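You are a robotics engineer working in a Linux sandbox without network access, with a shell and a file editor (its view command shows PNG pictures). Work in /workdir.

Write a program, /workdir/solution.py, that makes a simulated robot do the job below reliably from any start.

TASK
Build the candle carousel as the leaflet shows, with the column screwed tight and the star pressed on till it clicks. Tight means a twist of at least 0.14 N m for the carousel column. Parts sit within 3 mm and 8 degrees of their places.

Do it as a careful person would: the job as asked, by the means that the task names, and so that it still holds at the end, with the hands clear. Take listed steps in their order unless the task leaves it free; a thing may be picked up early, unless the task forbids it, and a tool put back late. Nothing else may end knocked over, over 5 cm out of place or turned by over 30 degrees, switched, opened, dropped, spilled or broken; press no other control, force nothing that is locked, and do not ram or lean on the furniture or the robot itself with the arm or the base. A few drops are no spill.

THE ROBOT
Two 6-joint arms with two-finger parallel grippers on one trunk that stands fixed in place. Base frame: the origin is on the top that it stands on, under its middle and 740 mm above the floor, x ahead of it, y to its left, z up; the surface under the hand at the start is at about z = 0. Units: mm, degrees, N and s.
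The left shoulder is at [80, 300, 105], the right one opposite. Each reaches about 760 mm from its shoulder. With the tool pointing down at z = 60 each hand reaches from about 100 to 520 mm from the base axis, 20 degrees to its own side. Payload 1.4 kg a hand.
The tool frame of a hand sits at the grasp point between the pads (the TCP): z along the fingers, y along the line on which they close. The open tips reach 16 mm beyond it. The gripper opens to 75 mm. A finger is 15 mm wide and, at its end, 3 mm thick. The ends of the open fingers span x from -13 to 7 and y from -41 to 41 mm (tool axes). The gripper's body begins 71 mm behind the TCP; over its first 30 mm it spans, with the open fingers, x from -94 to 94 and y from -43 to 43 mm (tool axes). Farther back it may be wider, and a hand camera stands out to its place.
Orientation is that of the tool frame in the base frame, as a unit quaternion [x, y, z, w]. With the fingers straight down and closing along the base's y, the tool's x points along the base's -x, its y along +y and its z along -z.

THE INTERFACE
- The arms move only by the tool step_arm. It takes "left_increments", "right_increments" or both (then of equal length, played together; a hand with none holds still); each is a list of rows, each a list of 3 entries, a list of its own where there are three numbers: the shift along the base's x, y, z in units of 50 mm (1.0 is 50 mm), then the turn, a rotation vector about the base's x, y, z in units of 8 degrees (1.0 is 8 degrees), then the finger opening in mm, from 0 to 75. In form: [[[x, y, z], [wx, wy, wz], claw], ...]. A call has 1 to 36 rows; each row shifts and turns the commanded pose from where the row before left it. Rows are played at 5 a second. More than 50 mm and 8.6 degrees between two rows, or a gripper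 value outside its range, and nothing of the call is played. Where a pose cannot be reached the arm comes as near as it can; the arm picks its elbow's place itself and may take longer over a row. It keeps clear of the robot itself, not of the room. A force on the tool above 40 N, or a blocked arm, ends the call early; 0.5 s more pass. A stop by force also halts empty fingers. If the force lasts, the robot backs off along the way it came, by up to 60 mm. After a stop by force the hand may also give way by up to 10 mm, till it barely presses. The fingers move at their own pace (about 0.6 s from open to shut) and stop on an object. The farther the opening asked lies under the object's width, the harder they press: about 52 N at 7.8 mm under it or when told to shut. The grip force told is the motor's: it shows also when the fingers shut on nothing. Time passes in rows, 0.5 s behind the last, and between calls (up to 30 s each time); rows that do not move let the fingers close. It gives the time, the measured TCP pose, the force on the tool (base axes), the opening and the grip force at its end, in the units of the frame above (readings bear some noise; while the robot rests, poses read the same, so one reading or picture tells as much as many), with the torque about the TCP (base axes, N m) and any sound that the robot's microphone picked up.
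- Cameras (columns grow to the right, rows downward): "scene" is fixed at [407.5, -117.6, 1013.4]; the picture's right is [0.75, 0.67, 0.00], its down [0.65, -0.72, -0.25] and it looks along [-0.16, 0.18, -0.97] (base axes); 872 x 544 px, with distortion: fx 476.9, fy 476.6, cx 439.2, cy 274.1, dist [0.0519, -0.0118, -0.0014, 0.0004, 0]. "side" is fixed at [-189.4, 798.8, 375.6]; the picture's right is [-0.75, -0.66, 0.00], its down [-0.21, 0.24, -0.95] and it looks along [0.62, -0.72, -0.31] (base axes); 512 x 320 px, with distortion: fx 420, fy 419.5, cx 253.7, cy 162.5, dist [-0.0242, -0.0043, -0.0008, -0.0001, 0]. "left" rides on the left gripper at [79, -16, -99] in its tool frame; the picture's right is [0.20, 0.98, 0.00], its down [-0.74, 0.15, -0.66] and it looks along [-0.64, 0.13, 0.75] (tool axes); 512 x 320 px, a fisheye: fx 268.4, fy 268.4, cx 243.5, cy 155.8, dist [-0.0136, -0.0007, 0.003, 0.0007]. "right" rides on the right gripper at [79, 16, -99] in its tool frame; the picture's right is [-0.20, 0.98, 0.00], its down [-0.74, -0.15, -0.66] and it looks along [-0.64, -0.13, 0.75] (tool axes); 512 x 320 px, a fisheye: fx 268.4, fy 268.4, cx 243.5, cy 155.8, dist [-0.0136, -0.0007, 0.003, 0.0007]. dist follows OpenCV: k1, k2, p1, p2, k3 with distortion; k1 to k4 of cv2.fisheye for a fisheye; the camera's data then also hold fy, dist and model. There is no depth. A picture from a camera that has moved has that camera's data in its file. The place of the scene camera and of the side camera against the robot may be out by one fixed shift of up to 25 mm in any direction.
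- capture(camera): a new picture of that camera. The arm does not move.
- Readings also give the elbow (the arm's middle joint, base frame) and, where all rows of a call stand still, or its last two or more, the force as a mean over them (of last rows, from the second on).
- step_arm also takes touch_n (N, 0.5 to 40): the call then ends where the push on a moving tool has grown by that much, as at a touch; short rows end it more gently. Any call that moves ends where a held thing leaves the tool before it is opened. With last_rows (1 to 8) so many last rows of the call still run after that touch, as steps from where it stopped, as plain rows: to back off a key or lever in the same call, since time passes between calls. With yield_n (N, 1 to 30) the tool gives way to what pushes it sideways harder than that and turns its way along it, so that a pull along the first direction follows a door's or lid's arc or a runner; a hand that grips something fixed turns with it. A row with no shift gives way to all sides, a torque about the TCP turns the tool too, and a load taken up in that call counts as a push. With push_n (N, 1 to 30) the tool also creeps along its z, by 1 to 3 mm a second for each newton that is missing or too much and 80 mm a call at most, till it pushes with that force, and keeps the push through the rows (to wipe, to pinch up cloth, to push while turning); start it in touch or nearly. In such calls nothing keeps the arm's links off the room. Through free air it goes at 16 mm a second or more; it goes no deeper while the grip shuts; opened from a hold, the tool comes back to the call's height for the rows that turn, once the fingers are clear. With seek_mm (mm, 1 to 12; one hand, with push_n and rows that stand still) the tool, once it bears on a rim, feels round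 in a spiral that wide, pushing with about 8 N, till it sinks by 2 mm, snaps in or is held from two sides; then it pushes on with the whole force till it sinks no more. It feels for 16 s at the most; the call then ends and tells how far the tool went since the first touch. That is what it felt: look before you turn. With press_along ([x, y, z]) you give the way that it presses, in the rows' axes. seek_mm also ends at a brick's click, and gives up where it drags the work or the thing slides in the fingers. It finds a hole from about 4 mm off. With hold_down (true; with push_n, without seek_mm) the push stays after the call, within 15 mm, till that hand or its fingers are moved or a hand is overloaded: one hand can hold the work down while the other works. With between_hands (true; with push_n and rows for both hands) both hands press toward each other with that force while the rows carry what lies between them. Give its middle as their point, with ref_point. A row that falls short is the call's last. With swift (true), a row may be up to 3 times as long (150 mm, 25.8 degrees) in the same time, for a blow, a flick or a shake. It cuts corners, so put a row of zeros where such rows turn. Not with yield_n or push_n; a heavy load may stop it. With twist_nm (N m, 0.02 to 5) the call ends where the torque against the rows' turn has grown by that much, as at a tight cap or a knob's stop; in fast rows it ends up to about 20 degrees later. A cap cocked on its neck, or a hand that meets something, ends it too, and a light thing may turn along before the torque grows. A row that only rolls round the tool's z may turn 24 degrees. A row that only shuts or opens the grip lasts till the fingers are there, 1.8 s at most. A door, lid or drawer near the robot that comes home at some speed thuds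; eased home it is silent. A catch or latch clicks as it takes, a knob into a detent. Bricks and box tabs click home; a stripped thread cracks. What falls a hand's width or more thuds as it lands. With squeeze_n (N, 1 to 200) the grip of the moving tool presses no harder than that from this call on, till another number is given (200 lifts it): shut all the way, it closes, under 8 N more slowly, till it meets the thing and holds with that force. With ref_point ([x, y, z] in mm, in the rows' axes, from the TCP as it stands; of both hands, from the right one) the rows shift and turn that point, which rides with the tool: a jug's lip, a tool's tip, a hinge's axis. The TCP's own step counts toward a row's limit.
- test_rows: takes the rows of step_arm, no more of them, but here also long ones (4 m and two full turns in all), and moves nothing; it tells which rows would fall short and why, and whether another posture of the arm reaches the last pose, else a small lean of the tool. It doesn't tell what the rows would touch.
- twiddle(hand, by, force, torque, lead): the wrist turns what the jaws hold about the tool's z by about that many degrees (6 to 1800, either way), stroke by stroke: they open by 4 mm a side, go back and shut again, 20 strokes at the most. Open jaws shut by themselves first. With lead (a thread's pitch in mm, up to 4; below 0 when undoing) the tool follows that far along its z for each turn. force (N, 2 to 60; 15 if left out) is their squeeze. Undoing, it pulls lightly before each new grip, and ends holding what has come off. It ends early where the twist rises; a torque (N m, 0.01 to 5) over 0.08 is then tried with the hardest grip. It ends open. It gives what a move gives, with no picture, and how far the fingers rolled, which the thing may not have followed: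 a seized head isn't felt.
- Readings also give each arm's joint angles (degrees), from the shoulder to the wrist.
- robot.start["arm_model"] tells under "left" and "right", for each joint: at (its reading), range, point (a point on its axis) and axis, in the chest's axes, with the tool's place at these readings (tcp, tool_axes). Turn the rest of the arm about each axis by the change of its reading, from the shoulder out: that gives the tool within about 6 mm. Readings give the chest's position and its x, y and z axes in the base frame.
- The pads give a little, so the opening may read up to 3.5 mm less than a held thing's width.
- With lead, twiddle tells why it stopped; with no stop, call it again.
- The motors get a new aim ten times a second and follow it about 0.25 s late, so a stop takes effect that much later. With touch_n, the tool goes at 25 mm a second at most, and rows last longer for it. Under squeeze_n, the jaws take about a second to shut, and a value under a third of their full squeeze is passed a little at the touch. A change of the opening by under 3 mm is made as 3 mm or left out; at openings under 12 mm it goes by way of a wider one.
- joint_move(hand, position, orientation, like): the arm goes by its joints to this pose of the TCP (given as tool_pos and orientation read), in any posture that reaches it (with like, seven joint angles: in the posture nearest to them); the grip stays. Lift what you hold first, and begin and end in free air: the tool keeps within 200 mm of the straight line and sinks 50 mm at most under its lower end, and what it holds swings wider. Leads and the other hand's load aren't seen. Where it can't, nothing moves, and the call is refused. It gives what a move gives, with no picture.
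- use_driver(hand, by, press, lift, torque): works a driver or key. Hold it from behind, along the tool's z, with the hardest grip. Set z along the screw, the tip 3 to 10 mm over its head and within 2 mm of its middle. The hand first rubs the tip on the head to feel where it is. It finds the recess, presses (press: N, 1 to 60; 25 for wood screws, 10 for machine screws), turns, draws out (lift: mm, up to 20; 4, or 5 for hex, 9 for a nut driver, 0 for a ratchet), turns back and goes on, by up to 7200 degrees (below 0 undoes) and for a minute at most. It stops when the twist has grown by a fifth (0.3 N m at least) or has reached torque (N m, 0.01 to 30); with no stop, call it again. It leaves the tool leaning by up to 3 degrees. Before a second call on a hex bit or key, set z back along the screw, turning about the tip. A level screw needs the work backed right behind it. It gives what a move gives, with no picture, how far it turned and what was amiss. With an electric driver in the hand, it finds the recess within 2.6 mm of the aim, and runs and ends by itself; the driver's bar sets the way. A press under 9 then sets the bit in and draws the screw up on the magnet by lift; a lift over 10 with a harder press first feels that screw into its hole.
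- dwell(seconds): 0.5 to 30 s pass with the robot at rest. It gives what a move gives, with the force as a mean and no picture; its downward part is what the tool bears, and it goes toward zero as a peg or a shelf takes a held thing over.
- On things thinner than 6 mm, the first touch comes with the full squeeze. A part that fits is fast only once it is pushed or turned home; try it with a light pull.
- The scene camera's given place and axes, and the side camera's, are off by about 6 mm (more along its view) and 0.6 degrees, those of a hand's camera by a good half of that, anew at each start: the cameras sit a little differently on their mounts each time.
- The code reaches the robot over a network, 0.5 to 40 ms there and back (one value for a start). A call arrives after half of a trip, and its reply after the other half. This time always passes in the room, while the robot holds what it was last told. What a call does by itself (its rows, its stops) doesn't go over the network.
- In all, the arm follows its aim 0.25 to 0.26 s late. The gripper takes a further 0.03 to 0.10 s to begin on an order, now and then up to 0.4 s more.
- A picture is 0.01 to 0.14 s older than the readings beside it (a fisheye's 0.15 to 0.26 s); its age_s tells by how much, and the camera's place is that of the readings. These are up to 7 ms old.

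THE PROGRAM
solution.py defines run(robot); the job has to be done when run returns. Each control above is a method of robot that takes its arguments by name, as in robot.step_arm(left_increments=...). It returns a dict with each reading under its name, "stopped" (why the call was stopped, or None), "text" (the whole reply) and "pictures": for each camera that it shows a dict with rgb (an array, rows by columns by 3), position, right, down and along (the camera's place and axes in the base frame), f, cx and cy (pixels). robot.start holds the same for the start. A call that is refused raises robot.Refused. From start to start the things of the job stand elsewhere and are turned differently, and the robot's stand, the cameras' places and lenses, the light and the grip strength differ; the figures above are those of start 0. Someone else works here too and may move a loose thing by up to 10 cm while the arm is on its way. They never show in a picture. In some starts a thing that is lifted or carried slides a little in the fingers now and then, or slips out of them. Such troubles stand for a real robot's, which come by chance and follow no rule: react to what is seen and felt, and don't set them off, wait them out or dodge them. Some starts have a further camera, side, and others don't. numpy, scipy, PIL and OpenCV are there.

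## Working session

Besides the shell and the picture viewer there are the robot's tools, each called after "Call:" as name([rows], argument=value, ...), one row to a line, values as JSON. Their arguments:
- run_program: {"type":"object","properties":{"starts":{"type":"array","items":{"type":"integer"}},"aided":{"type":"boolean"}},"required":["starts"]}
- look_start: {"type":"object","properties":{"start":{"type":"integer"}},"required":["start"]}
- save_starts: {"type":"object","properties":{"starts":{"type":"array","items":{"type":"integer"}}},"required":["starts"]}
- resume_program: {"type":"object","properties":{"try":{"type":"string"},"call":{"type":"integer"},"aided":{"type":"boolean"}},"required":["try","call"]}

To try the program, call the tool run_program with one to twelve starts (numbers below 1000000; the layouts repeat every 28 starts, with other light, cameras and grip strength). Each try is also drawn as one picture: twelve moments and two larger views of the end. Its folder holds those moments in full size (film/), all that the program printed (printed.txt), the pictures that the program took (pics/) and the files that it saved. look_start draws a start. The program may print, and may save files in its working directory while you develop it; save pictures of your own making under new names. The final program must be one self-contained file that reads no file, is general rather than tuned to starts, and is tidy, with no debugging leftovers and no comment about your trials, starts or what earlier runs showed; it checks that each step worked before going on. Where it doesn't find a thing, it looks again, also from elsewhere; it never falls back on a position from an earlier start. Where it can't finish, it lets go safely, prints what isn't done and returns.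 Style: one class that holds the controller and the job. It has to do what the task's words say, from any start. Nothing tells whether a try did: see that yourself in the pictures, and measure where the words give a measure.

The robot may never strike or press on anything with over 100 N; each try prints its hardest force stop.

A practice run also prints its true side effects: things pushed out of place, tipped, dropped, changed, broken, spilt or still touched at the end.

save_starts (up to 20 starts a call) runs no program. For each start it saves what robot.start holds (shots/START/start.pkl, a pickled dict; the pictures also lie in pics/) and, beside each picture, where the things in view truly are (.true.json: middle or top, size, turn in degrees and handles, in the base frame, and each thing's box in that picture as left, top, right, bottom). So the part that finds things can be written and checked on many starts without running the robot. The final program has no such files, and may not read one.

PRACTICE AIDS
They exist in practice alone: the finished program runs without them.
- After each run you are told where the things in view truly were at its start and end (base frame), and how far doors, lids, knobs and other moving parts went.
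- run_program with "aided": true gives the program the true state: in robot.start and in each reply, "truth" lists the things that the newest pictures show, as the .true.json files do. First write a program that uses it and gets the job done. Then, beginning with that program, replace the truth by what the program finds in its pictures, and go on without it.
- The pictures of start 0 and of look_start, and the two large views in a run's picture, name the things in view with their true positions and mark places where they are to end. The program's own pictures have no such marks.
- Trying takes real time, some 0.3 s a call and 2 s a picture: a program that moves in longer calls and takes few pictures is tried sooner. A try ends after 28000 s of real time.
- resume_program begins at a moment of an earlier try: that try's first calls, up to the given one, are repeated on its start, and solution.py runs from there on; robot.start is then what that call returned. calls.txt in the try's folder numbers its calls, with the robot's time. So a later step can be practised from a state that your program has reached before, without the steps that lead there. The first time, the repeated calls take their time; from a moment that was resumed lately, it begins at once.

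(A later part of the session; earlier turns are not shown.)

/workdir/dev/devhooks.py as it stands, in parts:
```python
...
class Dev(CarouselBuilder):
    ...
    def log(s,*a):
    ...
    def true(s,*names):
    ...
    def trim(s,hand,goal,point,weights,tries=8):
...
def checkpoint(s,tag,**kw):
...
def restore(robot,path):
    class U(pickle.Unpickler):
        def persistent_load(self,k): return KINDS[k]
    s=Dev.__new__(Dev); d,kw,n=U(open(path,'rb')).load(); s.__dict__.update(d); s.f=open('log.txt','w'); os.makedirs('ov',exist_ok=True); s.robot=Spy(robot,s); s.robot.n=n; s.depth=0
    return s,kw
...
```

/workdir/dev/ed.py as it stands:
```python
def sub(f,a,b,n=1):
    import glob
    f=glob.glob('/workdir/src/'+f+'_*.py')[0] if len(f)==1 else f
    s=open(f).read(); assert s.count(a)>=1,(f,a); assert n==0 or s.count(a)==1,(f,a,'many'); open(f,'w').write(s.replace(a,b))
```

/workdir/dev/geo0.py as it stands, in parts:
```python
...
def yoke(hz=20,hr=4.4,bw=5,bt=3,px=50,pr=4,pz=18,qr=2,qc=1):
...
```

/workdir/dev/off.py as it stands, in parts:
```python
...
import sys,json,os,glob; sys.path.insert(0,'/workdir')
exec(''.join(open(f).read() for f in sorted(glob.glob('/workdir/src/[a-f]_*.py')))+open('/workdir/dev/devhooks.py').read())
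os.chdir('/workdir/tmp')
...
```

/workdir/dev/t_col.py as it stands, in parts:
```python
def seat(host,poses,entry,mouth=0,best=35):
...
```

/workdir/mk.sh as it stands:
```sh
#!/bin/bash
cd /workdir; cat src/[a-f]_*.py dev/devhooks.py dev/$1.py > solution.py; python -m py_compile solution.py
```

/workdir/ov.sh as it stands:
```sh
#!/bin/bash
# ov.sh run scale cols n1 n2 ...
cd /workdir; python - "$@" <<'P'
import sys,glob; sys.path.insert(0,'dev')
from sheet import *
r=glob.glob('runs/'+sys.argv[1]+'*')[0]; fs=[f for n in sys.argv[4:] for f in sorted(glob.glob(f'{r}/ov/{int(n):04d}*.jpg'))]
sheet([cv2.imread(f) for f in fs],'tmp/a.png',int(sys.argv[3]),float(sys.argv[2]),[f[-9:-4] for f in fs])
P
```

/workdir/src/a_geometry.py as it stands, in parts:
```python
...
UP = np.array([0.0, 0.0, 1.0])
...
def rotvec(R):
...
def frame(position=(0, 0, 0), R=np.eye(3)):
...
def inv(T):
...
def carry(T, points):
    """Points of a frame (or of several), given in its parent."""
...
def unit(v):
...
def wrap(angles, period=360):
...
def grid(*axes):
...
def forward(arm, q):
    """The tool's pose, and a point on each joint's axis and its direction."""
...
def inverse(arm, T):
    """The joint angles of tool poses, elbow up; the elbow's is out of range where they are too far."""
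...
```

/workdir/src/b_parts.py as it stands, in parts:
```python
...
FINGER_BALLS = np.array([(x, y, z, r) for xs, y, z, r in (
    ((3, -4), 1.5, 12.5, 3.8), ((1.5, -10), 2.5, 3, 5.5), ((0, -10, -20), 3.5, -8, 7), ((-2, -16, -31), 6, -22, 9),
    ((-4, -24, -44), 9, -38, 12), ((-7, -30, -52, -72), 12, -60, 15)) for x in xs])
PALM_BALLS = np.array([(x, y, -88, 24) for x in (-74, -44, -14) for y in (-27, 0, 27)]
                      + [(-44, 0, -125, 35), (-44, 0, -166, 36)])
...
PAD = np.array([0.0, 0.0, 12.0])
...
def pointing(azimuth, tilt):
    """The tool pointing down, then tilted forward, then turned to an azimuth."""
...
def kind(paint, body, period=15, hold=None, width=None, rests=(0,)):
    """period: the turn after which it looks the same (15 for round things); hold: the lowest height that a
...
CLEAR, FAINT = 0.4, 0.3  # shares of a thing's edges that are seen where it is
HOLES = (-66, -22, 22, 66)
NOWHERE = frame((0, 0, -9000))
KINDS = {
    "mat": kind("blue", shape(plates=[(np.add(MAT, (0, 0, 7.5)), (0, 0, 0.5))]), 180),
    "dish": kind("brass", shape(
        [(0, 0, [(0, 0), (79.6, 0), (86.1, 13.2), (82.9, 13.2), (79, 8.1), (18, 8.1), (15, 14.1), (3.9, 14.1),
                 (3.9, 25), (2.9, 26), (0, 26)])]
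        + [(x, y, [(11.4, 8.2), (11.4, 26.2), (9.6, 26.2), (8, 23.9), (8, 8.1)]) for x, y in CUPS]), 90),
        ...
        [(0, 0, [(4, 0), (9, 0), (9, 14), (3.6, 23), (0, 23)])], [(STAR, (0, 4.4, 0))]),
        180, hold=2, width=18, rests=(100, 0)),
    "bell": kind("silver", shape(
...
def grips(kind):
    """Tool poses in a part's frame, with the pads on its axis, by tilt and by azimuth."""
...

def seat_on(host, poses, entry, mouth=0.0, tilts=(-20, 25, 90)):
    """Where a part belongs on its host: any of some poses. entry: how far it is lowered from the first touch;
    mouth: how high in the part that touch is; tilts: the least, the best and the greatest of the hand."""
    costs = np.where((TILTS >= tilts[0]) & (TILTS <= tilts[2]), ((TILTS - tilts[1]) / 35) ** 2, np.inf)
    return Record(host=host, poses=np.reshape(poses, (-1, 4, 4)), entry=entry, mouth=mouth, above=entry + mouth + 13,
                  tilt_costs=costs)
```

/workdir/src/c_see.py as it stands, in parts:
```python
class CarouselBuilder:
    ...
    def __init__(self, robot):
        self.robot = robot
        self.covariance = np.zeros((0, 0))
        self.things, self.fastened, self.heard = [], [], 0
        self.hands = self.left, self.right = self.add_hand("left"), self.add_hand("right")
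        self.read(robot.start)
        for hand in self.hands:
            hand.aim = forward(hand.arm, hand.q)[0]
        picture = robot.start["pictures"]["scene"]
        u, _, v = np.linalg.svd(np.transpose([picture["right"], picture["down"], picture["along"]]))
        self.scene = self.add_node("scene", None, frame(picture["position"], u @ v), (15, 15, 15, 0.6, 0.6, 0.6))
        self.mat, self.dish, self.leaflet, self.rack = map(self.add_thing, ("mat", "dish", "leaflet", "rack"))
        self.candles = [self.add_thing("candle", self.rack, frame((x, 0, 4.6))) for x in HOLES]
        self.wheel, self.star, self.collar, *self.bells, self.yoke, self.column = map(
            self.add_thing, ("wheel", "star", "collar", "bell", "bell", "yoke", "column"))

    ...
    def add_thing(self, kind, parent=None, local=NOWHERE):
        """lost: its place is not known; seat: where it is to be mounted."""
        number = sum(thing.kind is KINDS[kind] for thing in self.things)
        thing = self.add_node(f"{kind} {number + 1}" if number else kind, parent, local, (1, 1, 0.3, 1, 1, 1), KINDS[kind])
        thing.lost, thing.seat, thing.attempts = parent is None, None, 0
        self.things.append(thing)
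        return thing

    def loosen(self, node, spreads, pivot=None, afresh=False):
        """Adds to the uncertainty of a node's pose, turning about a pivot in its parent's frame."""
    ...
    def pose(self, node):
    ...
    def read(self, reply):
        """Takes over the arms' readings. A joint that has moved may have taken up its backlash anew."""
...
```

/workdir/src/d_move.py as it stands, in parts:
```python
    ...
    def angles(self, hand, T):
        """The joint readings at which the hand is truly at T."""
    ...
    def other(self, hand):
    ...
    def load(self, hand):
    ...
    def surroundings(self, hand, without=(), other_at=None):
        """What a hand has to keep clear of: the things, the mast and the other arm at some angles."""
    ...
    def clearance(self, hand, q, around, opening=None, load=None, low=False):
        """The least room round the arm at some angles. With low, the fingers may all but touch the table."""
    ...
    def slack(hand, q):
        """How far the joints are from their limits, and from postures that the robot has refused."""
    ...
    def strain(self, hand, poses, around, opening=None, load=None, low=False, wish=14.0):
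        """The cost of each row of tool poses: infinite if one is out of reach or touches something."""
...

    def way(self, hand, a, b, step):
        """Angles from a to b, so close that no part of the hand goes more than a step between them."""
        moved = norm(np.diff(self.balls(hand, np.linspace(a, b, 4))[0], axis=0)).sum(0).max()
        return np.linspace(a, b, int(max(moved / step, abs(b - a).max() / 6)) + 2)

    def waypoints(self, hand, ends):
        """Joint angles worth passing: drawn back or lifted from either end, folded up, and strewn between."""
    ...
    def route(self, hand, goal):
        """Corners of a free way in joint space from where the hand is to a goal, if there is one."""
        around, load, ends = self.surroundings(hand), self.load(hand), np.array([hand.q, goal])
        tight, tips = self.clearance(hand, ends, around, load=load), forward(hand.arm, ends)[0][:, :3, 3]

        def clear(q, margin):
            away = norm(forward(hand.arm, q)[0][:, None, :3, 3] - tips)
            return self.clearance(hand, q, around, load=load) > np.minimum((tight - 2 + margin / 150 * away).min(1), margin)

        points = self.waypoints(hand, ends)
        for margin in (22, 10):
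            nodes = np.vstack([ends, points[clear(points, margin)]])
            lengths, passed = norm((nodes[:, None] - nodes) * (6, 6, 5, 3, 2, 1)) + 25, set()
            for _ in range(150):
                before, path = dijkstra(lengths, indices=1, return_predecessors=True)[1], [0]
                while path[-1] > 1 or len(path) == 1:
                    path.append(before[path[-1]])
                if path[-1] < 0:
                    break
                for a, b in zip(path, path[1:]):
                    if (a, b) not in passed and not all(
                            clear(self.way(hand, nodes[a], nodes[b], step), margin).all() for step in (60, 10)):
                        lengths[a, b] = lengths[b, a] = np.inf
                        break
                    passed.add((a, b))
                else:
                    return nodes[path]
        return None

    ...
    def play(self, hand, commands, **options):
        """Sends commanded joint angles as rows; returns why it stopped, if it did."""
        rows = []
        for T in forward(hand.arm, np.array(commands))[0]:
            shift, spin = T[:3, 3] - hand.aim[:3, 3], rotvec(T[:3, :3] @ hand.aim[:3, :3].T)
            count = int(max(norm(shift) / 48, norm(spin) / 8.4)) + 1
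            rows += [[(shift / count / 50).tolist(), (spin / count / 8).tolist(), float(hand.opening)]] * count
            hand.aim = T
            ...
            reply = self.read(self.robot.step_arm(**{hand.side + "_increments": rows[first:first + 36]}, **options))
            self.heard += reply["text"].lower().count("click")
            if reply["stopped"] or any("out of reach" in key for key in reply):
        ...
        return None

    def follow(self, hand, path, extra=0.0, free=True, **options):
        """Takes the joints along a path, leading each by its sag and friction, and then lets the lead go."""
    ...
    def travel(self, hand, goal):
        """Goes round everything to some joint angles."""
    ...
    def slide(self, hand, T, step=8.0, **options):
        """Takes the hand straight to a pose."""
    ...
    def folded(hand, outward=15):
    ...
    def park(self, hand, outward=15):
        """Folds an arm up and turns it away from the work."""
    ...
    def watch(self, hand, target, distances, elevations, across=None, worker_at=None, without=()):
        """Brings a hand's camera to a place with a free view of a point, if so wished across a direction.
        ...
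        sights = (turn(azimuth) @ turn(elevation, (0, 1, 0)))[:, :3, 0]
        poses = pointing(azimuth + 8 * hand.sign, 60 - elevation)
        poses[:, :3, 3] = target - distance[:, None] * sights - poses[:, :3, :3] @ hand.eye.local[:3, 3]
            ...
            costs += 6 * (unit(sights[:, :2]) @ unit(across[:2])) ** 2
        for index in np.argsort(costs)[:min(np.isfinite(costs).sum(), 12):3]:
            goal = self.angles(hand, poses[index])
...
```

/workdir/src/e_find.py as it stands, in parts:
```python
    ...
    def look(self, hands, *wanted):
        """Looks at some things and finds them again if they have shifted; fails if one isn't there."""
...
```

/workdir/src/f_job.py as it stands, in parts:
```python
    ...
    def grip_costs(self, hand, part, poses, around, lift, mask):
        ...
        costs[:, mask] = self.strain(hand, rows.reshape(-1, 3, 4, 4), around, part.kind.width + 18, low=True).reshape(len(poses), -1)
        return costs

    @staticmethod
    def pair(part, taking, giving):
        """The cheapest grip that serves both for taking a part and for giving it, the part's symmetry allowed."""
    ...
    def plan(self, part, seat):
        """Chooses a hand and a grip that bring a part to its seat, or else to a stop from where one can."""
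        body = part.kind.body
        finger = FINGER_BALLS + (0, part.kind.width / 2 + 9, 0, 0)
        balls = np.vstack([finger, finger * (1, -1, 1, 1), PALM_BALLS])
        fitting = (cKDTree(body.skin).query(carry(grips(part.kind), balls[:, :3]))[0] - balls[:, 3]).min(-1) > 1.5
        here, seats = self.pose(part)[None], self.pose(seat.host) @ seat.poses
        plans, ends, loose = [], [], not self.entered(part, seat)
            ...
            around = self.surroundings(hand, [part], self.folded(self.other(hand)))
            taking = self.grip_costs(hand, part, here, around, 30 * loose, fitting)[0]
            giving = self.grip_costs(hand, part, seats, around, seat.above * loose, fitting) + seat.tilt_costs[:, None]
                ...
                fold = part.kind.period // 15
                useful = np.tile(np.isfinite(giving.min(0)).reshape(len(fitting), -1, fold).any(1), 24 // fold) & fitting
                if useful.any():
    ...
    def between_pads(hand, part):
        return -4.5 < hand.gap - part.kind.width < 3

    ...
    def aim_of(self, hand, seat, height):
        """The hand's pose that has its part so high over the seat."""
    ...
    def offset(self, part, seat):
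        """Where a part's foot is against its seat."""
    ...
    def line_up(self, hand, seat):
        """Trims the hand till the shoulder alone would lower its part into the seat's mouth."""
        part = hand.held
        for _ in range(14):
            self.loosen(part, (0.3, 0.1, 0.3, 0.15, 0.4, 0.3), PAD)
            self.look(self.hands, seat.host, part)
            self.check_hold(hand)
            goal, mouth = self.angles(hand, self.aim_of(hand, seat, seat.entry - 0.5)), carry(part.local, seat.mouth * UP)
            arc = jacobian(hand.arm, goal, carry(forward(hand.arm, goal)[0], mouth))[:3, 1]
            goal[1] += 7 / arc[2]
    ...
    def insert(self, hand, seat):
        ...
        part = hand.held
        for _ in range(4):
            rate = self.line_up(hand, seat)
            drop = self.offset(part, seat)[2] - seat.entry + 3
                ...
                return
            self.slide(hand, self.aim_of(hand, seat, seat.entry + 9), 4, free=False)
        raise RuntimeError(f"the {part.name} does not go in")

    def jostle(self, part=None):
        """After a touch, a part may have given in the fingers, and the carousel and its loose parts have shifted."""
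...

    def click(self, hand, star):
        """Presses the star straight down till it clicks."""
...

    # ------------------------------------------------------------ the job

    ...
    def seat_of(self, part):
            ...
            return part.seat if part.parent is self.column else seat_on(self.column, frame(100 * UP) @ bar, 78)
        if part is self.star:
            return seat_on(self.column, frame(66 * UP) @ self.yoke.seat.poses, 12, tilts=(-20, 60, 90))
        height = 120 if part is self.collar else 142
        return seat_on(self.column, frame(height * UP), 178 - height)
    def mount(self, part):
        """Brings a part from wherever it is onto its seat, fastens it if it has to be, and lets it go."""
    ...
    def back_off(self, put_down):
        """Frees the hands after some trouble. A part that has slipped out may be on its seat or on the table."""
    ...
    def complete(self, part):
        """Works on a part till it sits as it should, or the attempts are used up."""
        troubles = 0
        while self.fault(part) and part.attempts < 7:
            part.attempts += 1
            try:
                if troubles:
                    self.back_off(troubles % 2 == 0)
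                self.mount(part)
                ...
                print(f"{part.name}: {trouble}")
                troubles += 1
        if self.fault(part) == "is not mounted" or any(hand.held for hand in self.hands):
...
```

```bash
cd /workdir && grep -n -A75 'CHECKPOINT candle4_0' runs/026_start9/log.txt | sed 's/\.0\([] ,]\)/\1/g; s/  */ /g' | cut -c1-170 | head -80
```

```text
216: 298 88 CHECKPOINT candle4_0 call 298
217- 298 88 > mount candle 4
218- 298 88 > find candle 4
219- 299 89 ROUTE [ 49. -3. 108. 65. 85. -40.] [-61. -23. 119. 68. 87. -17.] [13.33 34.47] [238. 117. 116.] [ 233. -342. 301.]
220- 299 91 ROUTE [ 49. -3. 108. 65. 85. -40.] [-63. -15. 113. 70. 81. -50.] [13.33 56.21] [238. 117. 116.] [ 233. -342. 301.]
221- 301 95 look candle 4:0.45/71 sur 1
222- 301 95 plan candle 4 left tilt 28 stop None
223- 301 95 > pick left hand candle 4
224- 303 95 recover candle 4 True [0.56 0.56 0.55] 85 moved [ 0.2 -0.3 -0.2] [ 0.6 -0.1 -1.2]
225- 303 95 look candle 4:0.58/84 sur 1
226- 305 96 look candle 4:0.55/97 collar:0.23/6 sur 1
227- 307 96 trim [ 1.4 0.7 -1.5 0.2 -0.2 -0.1] -> [ 0.7 0.5 0.4 0.3 -0.3 0. ] 1
228- 308 96 look candle 4:0.61/105 sur 1
229- 309 96 grip candle 4 gap 14 pad in part [-1. 1. 52.1]
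230- 309 96 > lift left hand
231- 311 96 look candle 4:0.52/84 sur 3
232- 311 96 > come_over left hand
233- 313 97 look candle 4:0.52/84 sur 2
234- 316 98 look dish:0.57/2378 candle:0.27/27 sur 7
235- 317 98 > insert left hand
236- 319 98 look dish:0.55/1323 candle 4:0.51/111 candle:0.33/27 sur 4
237- 319 98 offset [-2.3 -1.8 31.1] rot [ 0.3 0.3 -0. ] F [-1.9 1.1 -1.9] 
238- 322 98 trim [ 9. -1. -2.7 -0.9 -1.5 -0. ] -> [ 0.4 0.6 -0.3 -0. -0.1 0.1] 3
239- 324 99 look dish:0.56/1320 candle 4:0.49/113 candle:0.31/26 column:0.40/198 sur 2
240- 324 99 offset [ 2. -1.2 24.6] rot [-0.3 -1.8 -0. ] F [ 0.9 -0.6 0.4] 
241- 324 99 trim [ 0.7 0.9 -0.2 -0. -0.1 -0. ] -> 0
242- 327 99 look dish:0.55/1298 candle 4:0.50/105 sur 4
243- 327 99 offset [ 0.1 -1.6 16.9] rot [-0.3 -0. -0. ] F [0.6 1.5 7.5] 
244- 330 100 look dish:0.56/1319 candle 4:0.54/113 sur 3
245- 330 100 offset [-1.6 -0.9 26.3] rot [ 0.1 0.6 -0. ] F [2.2 0.5 0.5] 
246- 331 100 trim [ 5.7 -1.1 -0.7 -0.8 -1.7 0. ] -> [ 0.9 -0.2 -0.1 -0.4 -0.3 0.3] 1
247- 333 100 look dish:0.56/1320 candle 4:0.50/114 sur 1
248- 333 100 offset [ 1.4 -0.5 24.6] rot [ 0.1 -1.3 0. ] F [ 2.2 -0.1 0.3] 
249- 334 100 trim [ 1.2 -0.1 -0.1 -0.4 -0.4 -0. ] -> [ 0.2 -0.1 -0.1 -0.2 -0.4 0.3] 1
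250- 336 101 look dish:0.57/1323 candle 4:0.52/115 column:0.39/200 sur 2
251- 336 101 offset [ 2.3 -0.8 24.8] rot [-0.2 -1.5 -0. ] F [0.5 0.9 0.1] 
252- 336 101 trim [ 0.3 0.6 -0.2 -0.1 -0.3 -0. ] -> 0
253- 339 101 look dish:0.57/1293 candle 4:0.53/102 sur 3
254- 339 101 offset [-0.5 -0.6 16.7] rot [-0.2 0.3 0. ] F [-1.1 0.6 6.6] 
255- 342 102 look dish:0.54/1309 candle 4:0.51/113 sur 1
256- 342 102 offset [-1.6 0.8 25.8] rot [ 0.4 0.6 -0. ] F [ 1. -1.1 1. ] 
257- 343 102 trim [ 4.9 -3.2 -0.5 -1. -1.6 -0. ] -> [ 0.5 -0.4 0.1 -0.3 -0.3 -0.1] 1
258- 345 102 look dish:0.57/1311 candle 4:0.50/114 sur 1
259- 345 102 offset [ 1.9 -0.1 24.1] rot [ 0.1 -1.4 0. ] F [-1.5 0.9 -1.7] 
260- 345 102 trim [ 0.3 -0.5 0. -0.3 -0.3 -0. ] -> 0
261- 348 103 look dish:0.56/1292 candle 4:0.47/108 sur 2
262- 348 103 offset [-0. -0.3 16.6] rot [-0.1 0.3 0. ] F [-0.8 0.2 6.6] 
263- 351 103 look dish:0.56/1312 candle 4:0.57/114 sur 2
264- 351 103 offset [-2. 0.4 25.9] rot [ 0.3 0.6 -0. ] F [ 0.4 -0.4 1.4] 
265- 352 103 trim [ 5.5 -2.8 -0.5 -0.9 -1.7 -0. ] -> [ 0.8 0.1 -0.3 -0.2 -0.3 -0.1] 1
266- 354 104 look dish:0.57/1319 candle 4:0.51/113 sur 1
267- 354 104 offset [ 2.2 -0.6 25. ] rot [-0.2 -1.7 -0. ] F [-0.7 -0.3 0.5] 
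268- 354 104 trim [ 0.5 0.1 -0.3 -0.1 -0.2 -0. ] -> 0
269- 357 104 look dish:0.58/1297 candle 4:0.49/106 sur 2
270- 357 104 offset [-0.4 -0.6 16.4] rot [ 0. 0.7 -0. ] F [-1.8 1. 6.2] 
271- 358 104 !! RuntimeError('the candle 4 does not go in')
272- 358 104 > back_off
273- 358 104 > mount candle 4
274- 358 104 > come_over left hand
275- 360 104 look candle 4:0.61/81 sur 1
276- 362 105 look dish:0.57/2414 sur 1
277- 363 105 > insert left hand
278- 365 106 look dish:0.56/1315 candle 4:0.52/111 sur 2
279- 365 106 offset [ 0.3 0.5 31.1] rot [-0.1 0.4 0. ] F [2.8 0.5 0.6] 
280- 366 106 trim [ 4.6 -3.3 -2.6 -0.6 -1.6 0. ] -> [-0.7 -0.2 0.1 -0.1 -0.6 -0.2] 1
281- 368 106 look dish:0.58/1313 candle 4:0.51/113 sur 1
282- 368 106 offset [ 2.7 -0.7 24. ] rot [-0.6 -1.4 -0. ] F [-0.3 -0.1 -1.4] 
283- 368 106 trim [-0.8 0.4 0.1 0.1 -0.5 0. ] -> 0
284- 371 107 look dish:0.57/1286 candle 4:0.47/107 sur 1
285- 371 107 offset [ 1.2 -1. 16.4] rot [-0.3 0.9 0. ] F [-0.3 0.2 4.5] 
286- 374 107 look dish:0.56/1316 candle 4:0.49/114 sur 2
287- 374 107 offset [ 1.4 -0.3 28. ] rot [ 0.1 -0.2 0. ] F [ 0.1 -1.3 1.1] 
288- 375 107 trim [ 2.3 -1.1 -1.4 -0.6 -1.2 -0. ] -> [-0.8 0.4 0.4 -0.2 -0.3 -0.1] 1
289- 377 108 look dish:0.57/1315 candle 4:0.50/116 sur 3
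290- 377 108 offset [ 3.2 -1.2 23.2] rot [-0.4 -1.8 -0. ] F [-2.7 0.2 -3.6] 
291- 381 108 trim [-1.5 1.4 0.4 0. -0.1 -0. ] -> [-1. 0.3 -0.3 -0.2 0.2 0.3] 4
```

```bash
cd /workdir && ./ov.sh 026_start32 0.7 2 552 554 557 561 && cp tmp/a.png tmp/b.png && ./ov.sh 026_start9 0.7 2 324 323 326 327
```

```text
(no output)
```

View /workdir/tmp/b.png

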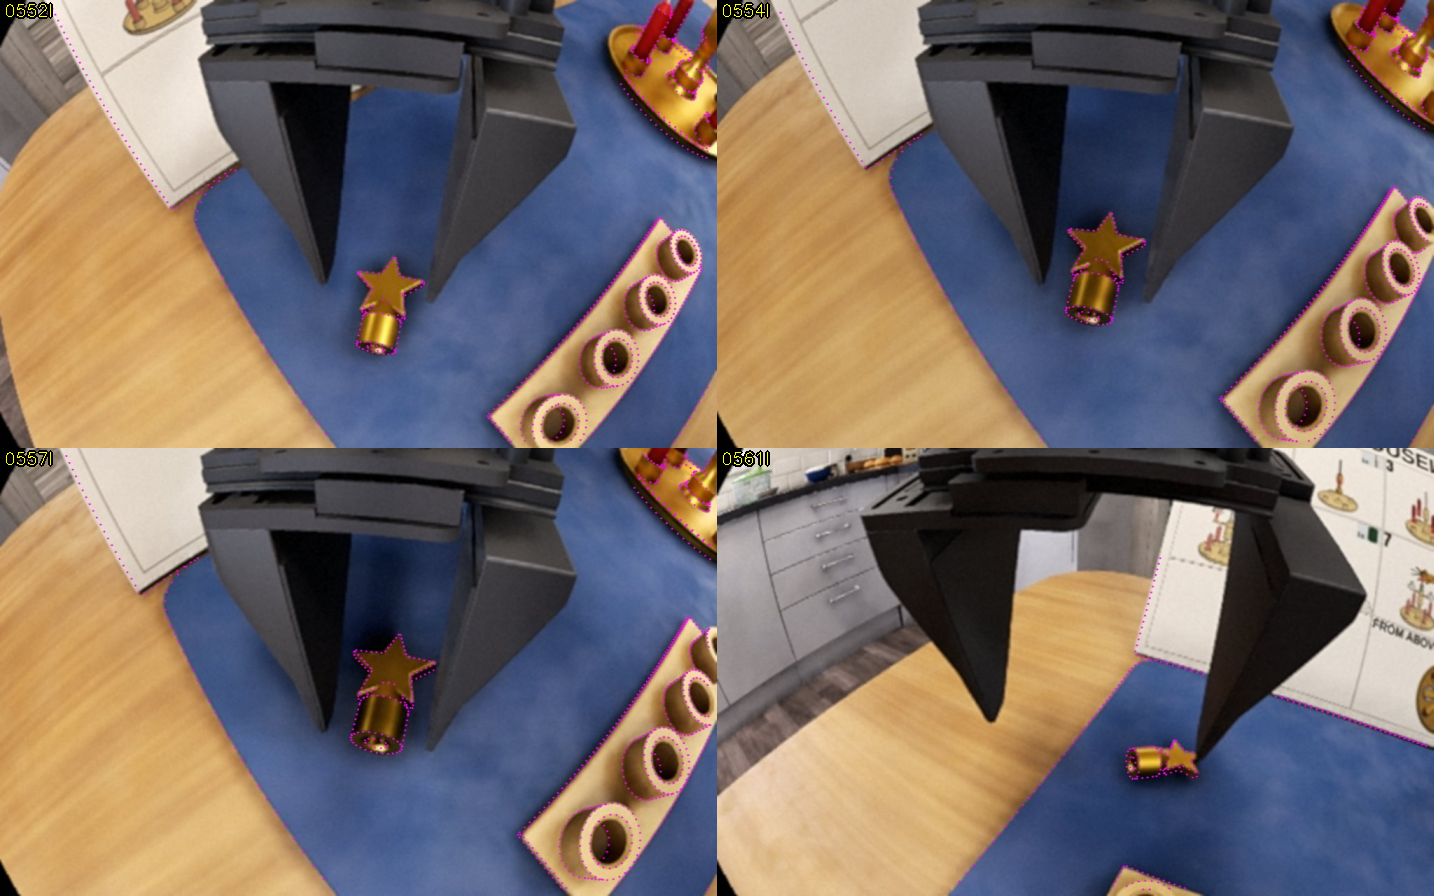

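View /workdir/tmp/a.png

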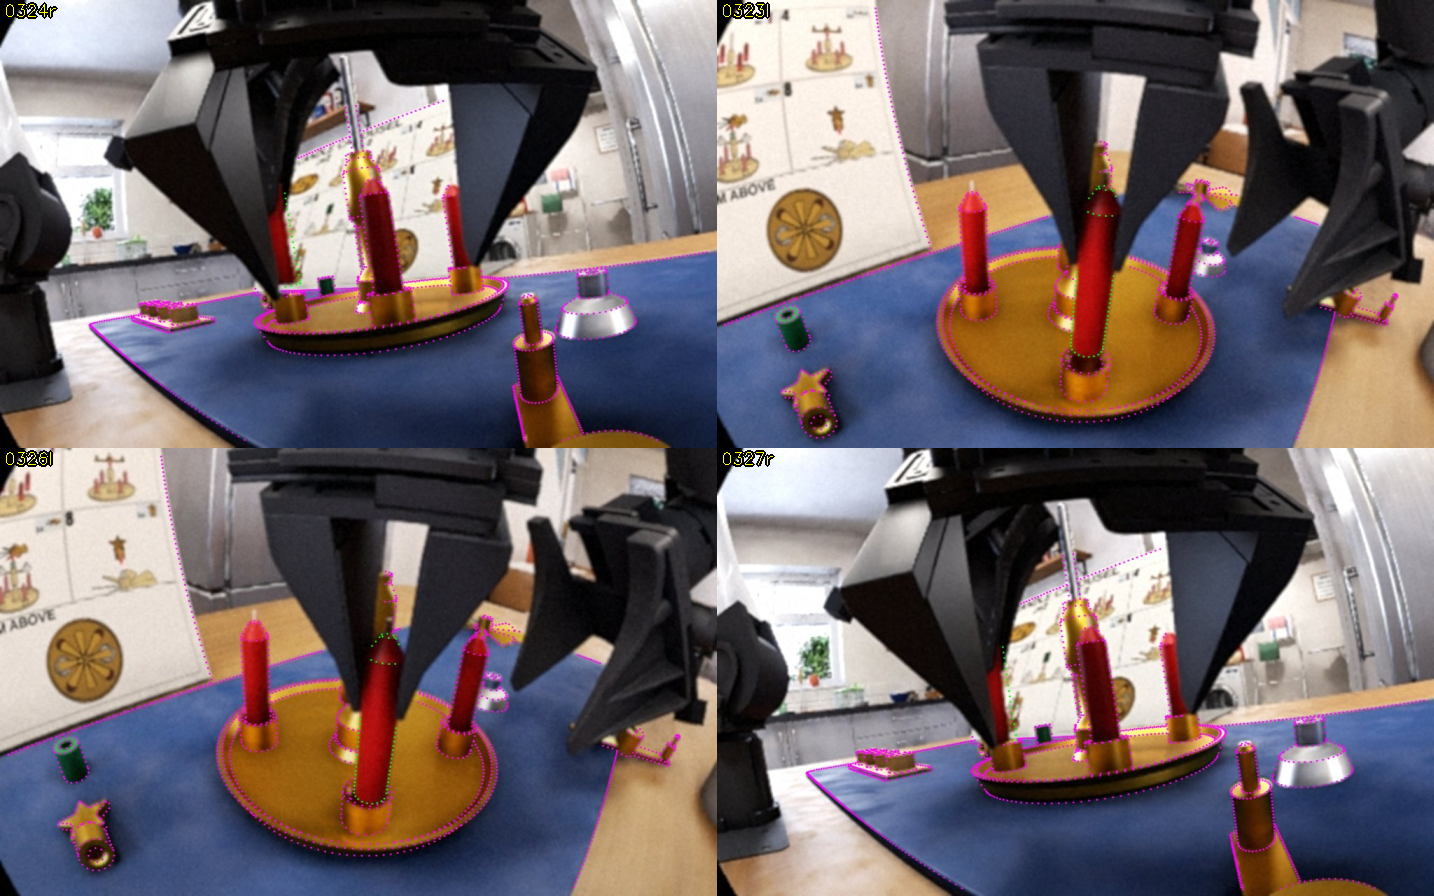

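```bash
cd /workdir
python - <<'E'
import pickle
d=pickle.load(open('/workdir/shots/0/start.pkl','rb')); print(d['arm_model']['left']['range'])
E
cat > dev/t_seek.py <<'E'
def run(robot):
    s,kw=restore(robot,'/workdir/runs/026_start9/state_candle4_0.pkl')
    def insert(hand,seat):
        part=hand.held
        rate = s.line_up(hand, seat)
        drop = s.offset(part, seat)[2] - seat.entry + 3
        path = list(hand.q + np.outer(np.linspace(0.25, 1, 4), (0, -drop / rate, 0, 0, 0, 0)))
        deeper = [s.angles(hand, s.aim_of(hand, seat, seat.entry - depth)) for depth in (3, 5, 7, 9)]
        s.follow(hand, path + [path[-1] + q - deeper[0] for q in deeper[1:]], free=False)
        s.jostle(part); s.look(s.hands, seat.host, part)
        s.log('aim',hand.aim[:3,3],'read',forward(hand.arm,hand.q)[0][:3,3],'t',s.robot.time)
        r=s.read(s.robot.step_arm(**{hand.side+'_increments':[[[0,0,0],[0,0,0],0.0]]*5},push_n=5,seek_mm=4,press_along=[0,0,-1]))
        s.log(r['text'][:1500]); s.log('aim',hand.aim[:3,3],'read',forward(hand.arm,hand.q)[0][:3,3],'t',s.robot.time)
        s.jostle(part); s.look(s.hands, seat.host, part)
        for k in range(3):
            r=s.read(s.robot.step_arm(**{hand.side+'_increments':[[[0,0,.1*k],[0,0,0],0.0]]*2}))
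            s.log('read',forward(hand.arm,hand.q)[0][:3,3],hand.force)
        raise KeyError
    s.insert=insert
    try: s.mount(s.candles[3])
    except Exception: s.log(traceback.format_exc()[-200:])
E
./mk.sh t_seek
```

```text
[[-148.0, 173.0], [-88.0, 118.0], [0.0, 0.0], [2.0, 175.0], [-88.0, 88.0], [2.0, 178.0], [-118.0, 118.0]]
```

Call:
resume_program(try="026_start9", call=298, aided=true)

```text
start 9: the program ran to its end; ended at 635 s after 3 calls; force stops 0; side effects: none; picture: runs/027_start9/film.png
truly, at the start (base frame, mm): carousel dish middle [290.0, 150.0, 21.0], turned -90.0 degrees; short red candle middle [220.0, 466.0, 51.0], turned -90.0 degrees; short red candle middle [220.0, 422.0, 51.0], turned -90.0 degrees; short red candle middle [220.0, 378.0, 51.0], turned -90.0 degrees; short red candle middle [220.0, 334.0, 51.0], turned -90.0 degrees; bell yoke middle [134.0, -11.0, 22.0], turned -154.0 degrees; chime bell middle [157.0, -238.0, 20.0], turned 51.0 degrees; chime bell middle [265.0, 8.0, 20.0], turned -30.0 degrees; carousel collar middle [384.0, 308.0, 19.0], turned -91.0 degrees; vane wheel middle [362.0, -192.0, 20.0], turned -164.0 degrees; carousel column middle [380.0, 5.0, 97.0], turned -90.0 degrees; top star middle [326.0, 312.0, 15.0], turned 89.0 degrees; carousel leaflet middle [550.0, 377.0, 133.0], turned -89.0 degrees; blue prep board middle [290.0, 150.0, 4.0], turned -90.0 degrees; candle rack middle [220.0, 400.0, 18.0], turned -90.0 degrees
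truly, at the end (base frame, mm): carousel dish middle [291.0, 151.0, 21.0], turned -90.0 degrees; short red candle middle [220.0, 465.0, 51.0], turned -90.0 degrees; short red candle middle [247.0, 107.0, 54.0], turned 104.0 degrees; short red candle middle [334.0, 194.0, 54.0], turned -167.0 degrees; short red candle middle [335.0, 107.0, 54.0], turned -75.0 degrees; bell yoke middle [134.0, -11.0, 22.0], turned -153.0 degrees; chime bell middle [157.0, -238.0, 20.0], turned 51.0 degrees; chime bell middle [265.0, 8.0, 20.0], turned -30.0 degrees; carousel collar middle [384.0, 308.0, 19.0], turned -91.0 degrees; vane wheel middle [362.0, -192.0, 20.0], turned -164.0 degrees; carousel column middle [291.0, 151.0, 111.0], turned -80.0 degrees; top star middle [326.0, 312.0, 15.0], turned 89.0 degrees; candle rack middle [220.0, 399.0, 18.0], turned -90.0 degrees; blue prep board middle [290.0, 150.0, 4.0], turned -90.0 degrees; carousel leaflet middle [550.0, 377.0, 133.0], turned -89.0 degrees
```

```bash
cd /workdir && cat runs/027_start9/log.txt | cut -c1-300; tail -5 runs/027_start9/calls.txt | cut -c1-200
```

```text
 298     1  > mount candle 4
 298     1   > find candle 4
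 299     3    ROUTE [ 49.  -3. 108.  65.  85. -40.] [-61. -23. 119.  68.  87. -17.] [13.37 34.47] [238. 117. 116.] [ 233. -342.  301.]
 299     5    ROUTE [ 49.  -3. 108.  65.  85. -40.] [-63. -15. 113.  70.  81. -50.] [13.37 56.22] [238. 117. 116.] [ 233. -342.  301.]
 301     8    !! AttributeError("Can't get local object 'run.<locals>.insert'")
 301     8         ~~~~~~~~~^^^^^^^^^^^^^^^^^^^^^^^^^^^^^^^^^^^^^^^^^^^^^^^^^^^^^^^^^^^^^^^^^^^^^^^^^^^^^^^^^^^^^^^^^^^^^^^^^^^^^^^^^^^^^^^^^^^^^^^^^^
AttributeError: Can't get local object 'run.<locals>.insert'

297 615.0 s capture
298 615.0 s capture
299 619.8 s step_arm
300 635.0 s step_arm
301 635.0 s capture
```

```bash
cd /workdir && python - <<'E'
s=open('dev/t_seek.py').read().replace("def insert(hand,seat):","def insert(s,hand,seat):").replace("s.insert=insert","Dev.insert=insert")
open('dev/t_seek.py','w').write(s)
E
./mk.sh t_seek
```

```text
(no output)
```

Call:
resume_program(try="026_start9", call=298, aided=true)

```text
start 9: the program ran to its end; ended at 696 s after 38 calls; force stops 0; side effects: chime candle0 is still touched; picture: runs/028_start9/film.png
truly, at the start (base frame, mm): carousel dish middle [290.0, 150.0, 21.0], turned -90.0 degrees; short red candle middle [220.0, 466.0, 51.0], turned -90.0 degrees; short red candle middle [220.0, 422.0, 51.0], turned -90.0 degrees; short red candle middle [220.0, 378.0, 51.0], turned -90.0 degrees; short red candle middle [220.0, 334.0, 51.0], turned -90.0 degrees; bell yoke middle [134.0, -11.0, 22.0], turned -154.0 degrees; chime bell middle [157.0, -238.0, 20.0], turned 51.0 degrees; chime bell middle [265.0, 8.0, 20.0], turned -30.0 degrees; carousel collar middle [384.0, 308.0, 19.0], turned -91.0 degrees; vane wheel middle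 [362.0, -192.0, 20.0], turned -164.0 degrees; carousel column middle [380.0, 5.0, 97.0], turned -90.0 degrees; top star middle [326.0, 312.0, 15.0], turned 89.0 degrees; carousel leaflet middle [550.0, 377.0, 133.0], turned -89.0 degrees; blue prep board middle [290.0, 150.0, 4.0], turned -90.0 degrees; candle rack middle [220.0, 400.0, 18.0], turned -90.0 degrees
truly, at the end (base frame, mm): carousel dish middle [291.0, 151.0, 21.0], turned -90.0 degrees; short red candle middle [228.0, 211.0, 81.0], turned 175.0 degrees; short red candle middle [247.0, 107.0, 54.0], turned 104.0 degrees; short red candle middle [335.0, 194.0, 54.0], turned -167.0 degrees; short red candle middle [335.0, 107.0, 54.0], turned -75.0 degrees; bell yoke middle [134.0, -11.0, 22.0], turned -153.0 degrees; chime bell middle [157.0, -238.0, 20.0], turned 51.0 degrees; chime bell middle [265.0, 8.0, 20.0], turned -30.0 degrees; carousel collar middle [384.0, 308.0, 19.0], turned -91.0 degrees; vane wheel middle [362.0, -192.0, 20.0], turned -164.0 degrees; carousel column middle [291.0, 151.0, 111.0], turned -80.0 degrees; top star middle [326.0, 312.0, 15.0], turned 89.0 degrees; blue prep board middle [290.0, 150.0, 4.0], turned -90.0 degrees; candle rack middle [220.0, 399.0, 18.0], turned -90.0 degrees; carousel leaflet middle [550.0, 377.0, 133.0], turned -89.0 degrees
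```

```bash
cd /workdir; tail -42 runs/028_start9/log.txt | cut -c1-300
```

```text
 330    14   offset [-0.1  0.4 16.6] rot [ 0.2  0.3 -0. ] F [-1.9  2.3  7. ] 
 330    14   aim [243.69 196.25  90.29] read [243.51 197.18  99.68] t 675.7
 331    14     reply ['the left tool went since the first touch: [0.8, -0.1, -1.4]']
 331    14   time: 693.1
left_tool_pos: [243.7, 198.8, 98.4]
left_orientation: [0.465, 0.846, -0.114, 0.236]
left_contact_force: [-2.0, 0.5, 8.7]
left_mean force: [-0.9, 0.17, 8.1]
left_torque: [0.01, 0.01, 0.0]
left_opening: 14.0
left_grip_force: 16.4
left_joint angles: [22.8, -31.2, 0.0, 135.1, 49.7, 74.6, -31.2]
left_elbow: [-48.0, 345.0, 331.0]
right_tool_pos: [201.4, 74.2, 63.3]
right_orientation: [-0.362, 0.82, 0.16, 0.414]
right_contact_force: [-0.1, 1.2, -0.6]
right_mean force: [0.03, 0.69, -0.45]
right_torque: [0.0, 0.0, -0.05]
right_opening: 74.9
right_grip_force: 0.0
right_joint angles: [77.7, 2.5, 0.0, 129.7, 0.0, 115.4, 18.6]
right_elbow: [67.1, -269.0, 368.9]
left joints allow a turn about the tool's z of: [90.0, -170.0]
the left tool went since the first touch: [0.8, -0.1, -1.4]
chest position: [-0.1, 0.0, 104.9]
chest axes: [[1.0, 0.0, 0.0001], [0.0, 1.0, 0.0001], [-0.0001, -0.0001, 1.0]]
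 331    14   aim [243.69 196.25  90.29] read [243.72 198.76  98.36] t 693.1
 333    15   look dish:0.56/1298 candle 4:0.45/111 sur 7
 333    15   offset [ 4.3 -0.8 16.4] rot [-0.9 -3.4 -0. ] F [-2.   0.5  8.7] 
 334    15   read [243.71 198.7   98.27] [-2.1 -1.2  8.4]
 335    15   read [243.73 198.27  98.75] [-1.8 -0.2 -0.2]
 336    15   read [228.56 208.64 108.19] [-1.9  1.4 -3.8]
 336    15   !! KeyError()
 336    15  k)
                ~^^^^^^^^^^
  File "solution.py", line 1625, in mount
    self.insert(hand, seat)
    ~~~~~~~~~~~^^^^^^^^^^^^
  File "solution.py", line 1824, in insert
    raise KeyError
KeyError
```

```bash
cd /workdir
cat > tmp/t41.py <<'E'
exec(open('/workdir/dev/off.py').read())
s=load('026_start9','candle4_0'); h=s.left
goal=np.array([-61.,-23,119,68,87,-17]); around=s.surroundings(h); ends=np.array([h.q,goal])
pts=s.waypoints(h,ends); c=s.clearance(h,pts,around); print(len(pts),(c>22).sum(),(c>10).sum())
f0=np.r_[49,s.folded(h)[1:]]; f1=np.r_[-61,s.folded(h)[1:]]
for a,b in ((h.q,f0),(f0,f1),(f1,goal)):
    w=s.way(h,a,b,20); print(s.clearance(h,w,around).round(), s.slack(h,w).min())
print(s.pose(s.leaflet)[:3,3],s.leaflet.lost)
t=time.time(); print(s.route(h,goal),time.time()-t)
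E
python tmp/t41.py
```

```text
127 92 106
[14. 17. 18. 23. 26. 33. 39. 44. 49. 58. 69. 74. 74. 75. 77.] 18.0
[77. 77. 77. 77. 77. 77. 77. 77. 77. 77. 77. 77. 77. 77. 77. 77. 77. 77. 77. 68.] 18.0
[68. 72. 67. 62. 57. 52. 48. 44. 40. 37. 33.] 18.0
[540.94 381.3   -0.3 ] False
 298     3  ROUTE [ 49.  -3. 108.  65.  85. -40.] [-61. -23. 119.  68.  87. -17.] [13.51 33.45] [238. 117. 116.] [167. -38.  92.]
None 1.9727118015289307
```

```bash
cd /workdir && python - <<'E'
exec(open('dev/ed.py').read())
sub('d','azimuth + 8 * hand.sign','azimuth - 8 * hand.sign')
sub('d','''                        lengths[a, b] = lengths[b, a] = np.inf
''','''                        lengths[a, b] = lengths[b, a] = np.inf
                        lengths[[node for node in (a, b) if node > 1]] += 30
''')
sub('d','''        for index in np.argsort(costs)[:min(np.isfinite(costs).sum(), 12):3]:''','''        for index in np.argsort(self.varied(costs))[:min(np.isfinite(costs).sum(), 12):3]:''')
sub('d','''    def way(self, hand, a, b, step):''','''    def varied(self, costs):
        """Costs with some chance in them after a trouble, so that the next attempt goes another way."""
        return costs + self.dice.uniform(0, min(self.troubles, 3), costs.shape)

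    def way(self, hand, a, b, step):''')
sub('c','''        self.things, self.fastened, self.heard = [], [], 0
''','''        self.things, self.fastened = [], []
        self.clicks, self.troubles, self.dice = 0, 0, np.random.default_rng(0)
''')
sub('d','self.heard +=','self.clicks +=')
sub('c','''thing.lost, thing.seat, thing.attempts = parent is None, None, 0''','''thing.lost, thing.seat, thing.attempts, thing.misses = parent is None, None, 0, 0''')
sub('b','180, hold=2, width=18, rests=(100, 0)','180, hold=-6, width=18, rests=(100, 0)')
sub('b','''def seat_on(''','''def fitting(kind):
    """Which grips have room for the hand round the part, and let the fingers shut on its hold alone."""
    finger = FINGER_BALLS + (0, kind.width / 2 + 9, 0, 0)
    balls = np.vstack([finger, finger * (1, -1, 1, 1), PALM_BALLS])
    room = (cKDTree(kind.body.skin).query(carry(grips(kind), balls[:, :3]))[0] - balls[:, 3]).min(-1)
    x, y, z = np.moveaxis(carry(inv(grips(kind)), kind.body.skin), -1, 0)
    caught = (abs(y) > kind.width / 2 + 0.7) & (z < 16) & (x < 6.5) & (x > 0.78 * z - 20)
    return (room > 1.5) & ~caught.any(-1)


def seat_on(''')
sub('b','''HOLES = (''','''DITHER = 1.3 * np.array([(0, 0), (0, 0), (-1, 0), (1, 0), (0, 1), (0, -1), (-2, 0), (2, 0), (-1, 1), (-1, -1), (1, 1), (1, -1)])
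HOLES = (''')
sub('f','''        body = part.kind.body
        finger = FINGER_BALLS + (0, part.kind.width / 2 + 9, 0, 0)
        balls = np.vstack([finger, finger * (1, -1, 1, 1), PALM_BALLS])
        fitting = (cKDTree(body.skin).query(carry(grips(part.kind), balls[:, :3]))[0] - balls[:, 3]).min(-1) > 1.5
''','''        fit = fitting(part.kind)
''')
s=open('src/f_job.py').read()
s=s.replace('loose, fitting)','loose, fit)').replace('len(fitting)','len(fit)').replace('& fitting','& fit')
open('src/f_job.py','w').write(s)
sub('f','''        return costs

    @staticmethod
    def pair(''','''        return self.varied(costs)

    @staticmethod
    def pair(''')
sub('f','return -4.5 < hand.gap - part.kind.width < 3','return -4.5 < hand.gap - part.kind.width < 1.3')
sub('f','''        """Trims the hand till the shoulder alone would lower its part into the seat's mouth."""
        part = hand.held
''','''        """Trims the hand till the shoulder alone would lower its part into the seat's mouth.

        After each miss it aims a little to another side.
        """
        part, ahead = hand.held, unit((self.pose(hand) - self.pose(hand.eye))[:2, 3])
        aside = frame((*DITHER[part.misses % len(DITHER)] @ [ahead, ahead[::-1] * (-1, 1)], 0))
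''')
sub('f','''            goal, mouth = self.angles(hand, self.aim_of(hand, seat, seat.entry - 0.5)), carry(part.local, seat.mouth * UP)
''','''            goal = self.angles(hand, aside @ self.aim_of(hand, seat, seat.entry - 0.5))
            mouth = carry(part.local, seat.mouth * UP)
''')
sub('f','''        for _ in range(4):
            rate = self.line_up(hand, seat)''','''        for _ in range(5):
            rate = self.line_up(hand, seat)''')
sub('f','''            self.slide(hand, self.aim_of(hand, seat, seat.entry + 9), 4, free=False)
''','''            part.misses += 1
            self.slide(hand, self.aim_of(hand, seat, seat.entry + 9), 4, free=False)
''')
a=open('src/f_job.py').read(); i=a.index('    def click('); j=a.index('    # ------------------------------------------------------------ the job')
a=a[:i]+'''    def click(self, star):
        """Presses the star down by its shoulders, with the flat of the fingers, till it clicks."""
        azimuths, tilts = grid((80, 90, 100, 260, 270, 280), (74, 82, 90)).T
        rests = frame(60 * UP) @ pointing(azimuths, tilts) @ frame(-5 * UP)
        rows = frame(np.outer((0, -15), UP)) @ (self.pose(star) @ rests)[:, None]
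        costs = np.array([self.strain(hand, rows, self.surroundings(hand, [star], self.folded(self.other(hand))), 14)
                          for hand in self.hands]) + abs(wrap(azimuths - 90, 180)) / 20 + abs(tilts - 82) / 16
        if np.isinf(costs.min()):
            raise RuntimeError("no hand can press the star")
        side, index = np.unravel_index(self.varied(costs).argmin(), costs.shape)
        hand = self.hands[side]
        self.park(self.other(hand))
        hand.opening = 14
        self.travel(hand, self.angles(hand, frame(12 * UP) @ self.pose(star) @ rests[index]))
        for _ in range(2):
            self.look([hand], self.dish, star)
            self.trim(hand, self.angles(hand, self.pose(star) @ rests[index]), PAD, np.diag(1 / np.array([2, 2, 3, 3, 3, 3])))
        if self.press(hand):
            self.fastened.append(star)
        self.slide(hand, frame(15 * UP) @ self.pose(hand), 5)
        self.loosen(star, (0.3, 0.3, 3, 1, 1, 2))
        self.jostle()
        self.look([hand], self.dish, star)

    def press(self, hand):
        """Bears straight down, ever harder, and eases off again; tells whether something clicked."""
        aims, tare, clicks = [hand.aim], hand.force, self.clicks
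        while self.clicks == clicks and len(aims) < 40 and (hand.force - tare)[2] < 33:
            push = hand.force - tare
            aims.append(frame((*np.clip(0.3 * push[:2], -2, 2) * (push[2] > 4), -3)) @ aims[-1])
            if self.play(hand, inverse(hand.arm, aims[-1][None])):
                break
        self.play(hand, inverse(hand.arm, np.array(aims[::-1])))
        return self.clicks > clicks

'''+a[j:]
open('src/f_job.py','w').write(a)
sub('f','frame(66 * UP) @ self.yoke.seat.poses, 12, tilts=(-20, 60, 90))','frame(72 * UP) @ self.yoke.seat.poses, 6, tilts=(-20, 80, 90))')
sub('f','''        if part is self.star:
            self.click(hand, part)
''','')
sub('f','''        troubles = 0
''','''        self.troubles = 0
''')
sub('f','''                if troubles:
                    self.back_off(troubles % 2 == 0)''','''                if self.troubles:
                    self.back_off(self.troubles % 2 == 0)''')
sub('f','                troubles += 1','                self.troubles += 1')
sub('dev/devhooks.py',"s.__dict__.update(d);","s.__dict__.update(dict(clicks=0,troubles=0,dice=np.random.default_rng(0)),**d); [t.__dict__.setdefault('misses',0) for t in s.things];")
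E
python tmp/t41.py | tail -5
cat > tmp/t42.py <<'E'
exec(open('/workdir/dev/off.py').read())
for k,v in KINDS.items():
    if v.width: print(k,fitting(v).sum(1))
E
python tmp/t42.py
cat > dev/t_star.py <<'E'
def run(robot):
    s,kw=restore(robot,'/workdir/runs/026_start32/state_star_0.pkl')
    P=Dev.play
    def play(s,hand,c,**k):
        r=P(s,hand,c,**k)
        if s.depth and s.pressing: s.log('aim',hand.aim[:3,3].round(1),'at',forward(hand.arm,hand.q)[0][:3,3].round(1),rotvec(forward(hand.arm,hand.q)[0][:3,:3]@hand.aim[:3,:3].T).round(1),'F',hand.force,hand.gap,s.true('star'),s.true('dish')[0][1:])
        return r
    Dev.play=play; s.pressing=0
    try:
        s.mount(s.star); s.checkpoint('click'); s.pressing=1; s.click(s.star); s.pressing=0
        for h in s.hands: s.park(h)
    except Exception: s.log(traceback.format_exc()[-600:])
E
./mk.sh t_star
```

```text
[68. 72. 67. 62. 57. 52. 48. 44. 40. 37. 33.] 18.0
[540.94 381.3   -0.3 ] False
[[ 49.26  -3.2  108.26  65.    85.31 -39.89]
 [ 52.93 -22.96 106.87  74.45  79.53 -48.37]
 [-61.   -23.   119.    68.    87.   -17.  ]] 0.5631868839263916
candle [24 24 24 24 24 24 24 24 24 24 24 24 24 24 24 24 24]
wheel [ 0  0  0 16 16 16 16 16 16 16 24 24 24 24 24 24  0]
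yoke [ 2  2  2  6 14 14 18 18 18 18 18 14 10  2  2  2  2]
column [24 24 24 24 24  0  0  0  0  0 24 24 24 24 24 24 24]
star [24 24 24  6  6  6  6  6  6  6  6  6  6  6 14 24 24]
bell [ 0  0 24 24 24 24 24 24 24 24 24 24 24 24 24 24 24]
collar [24 24 24 24 24 24 24 24 24 24 24 24 24 24 24 24 24]
```

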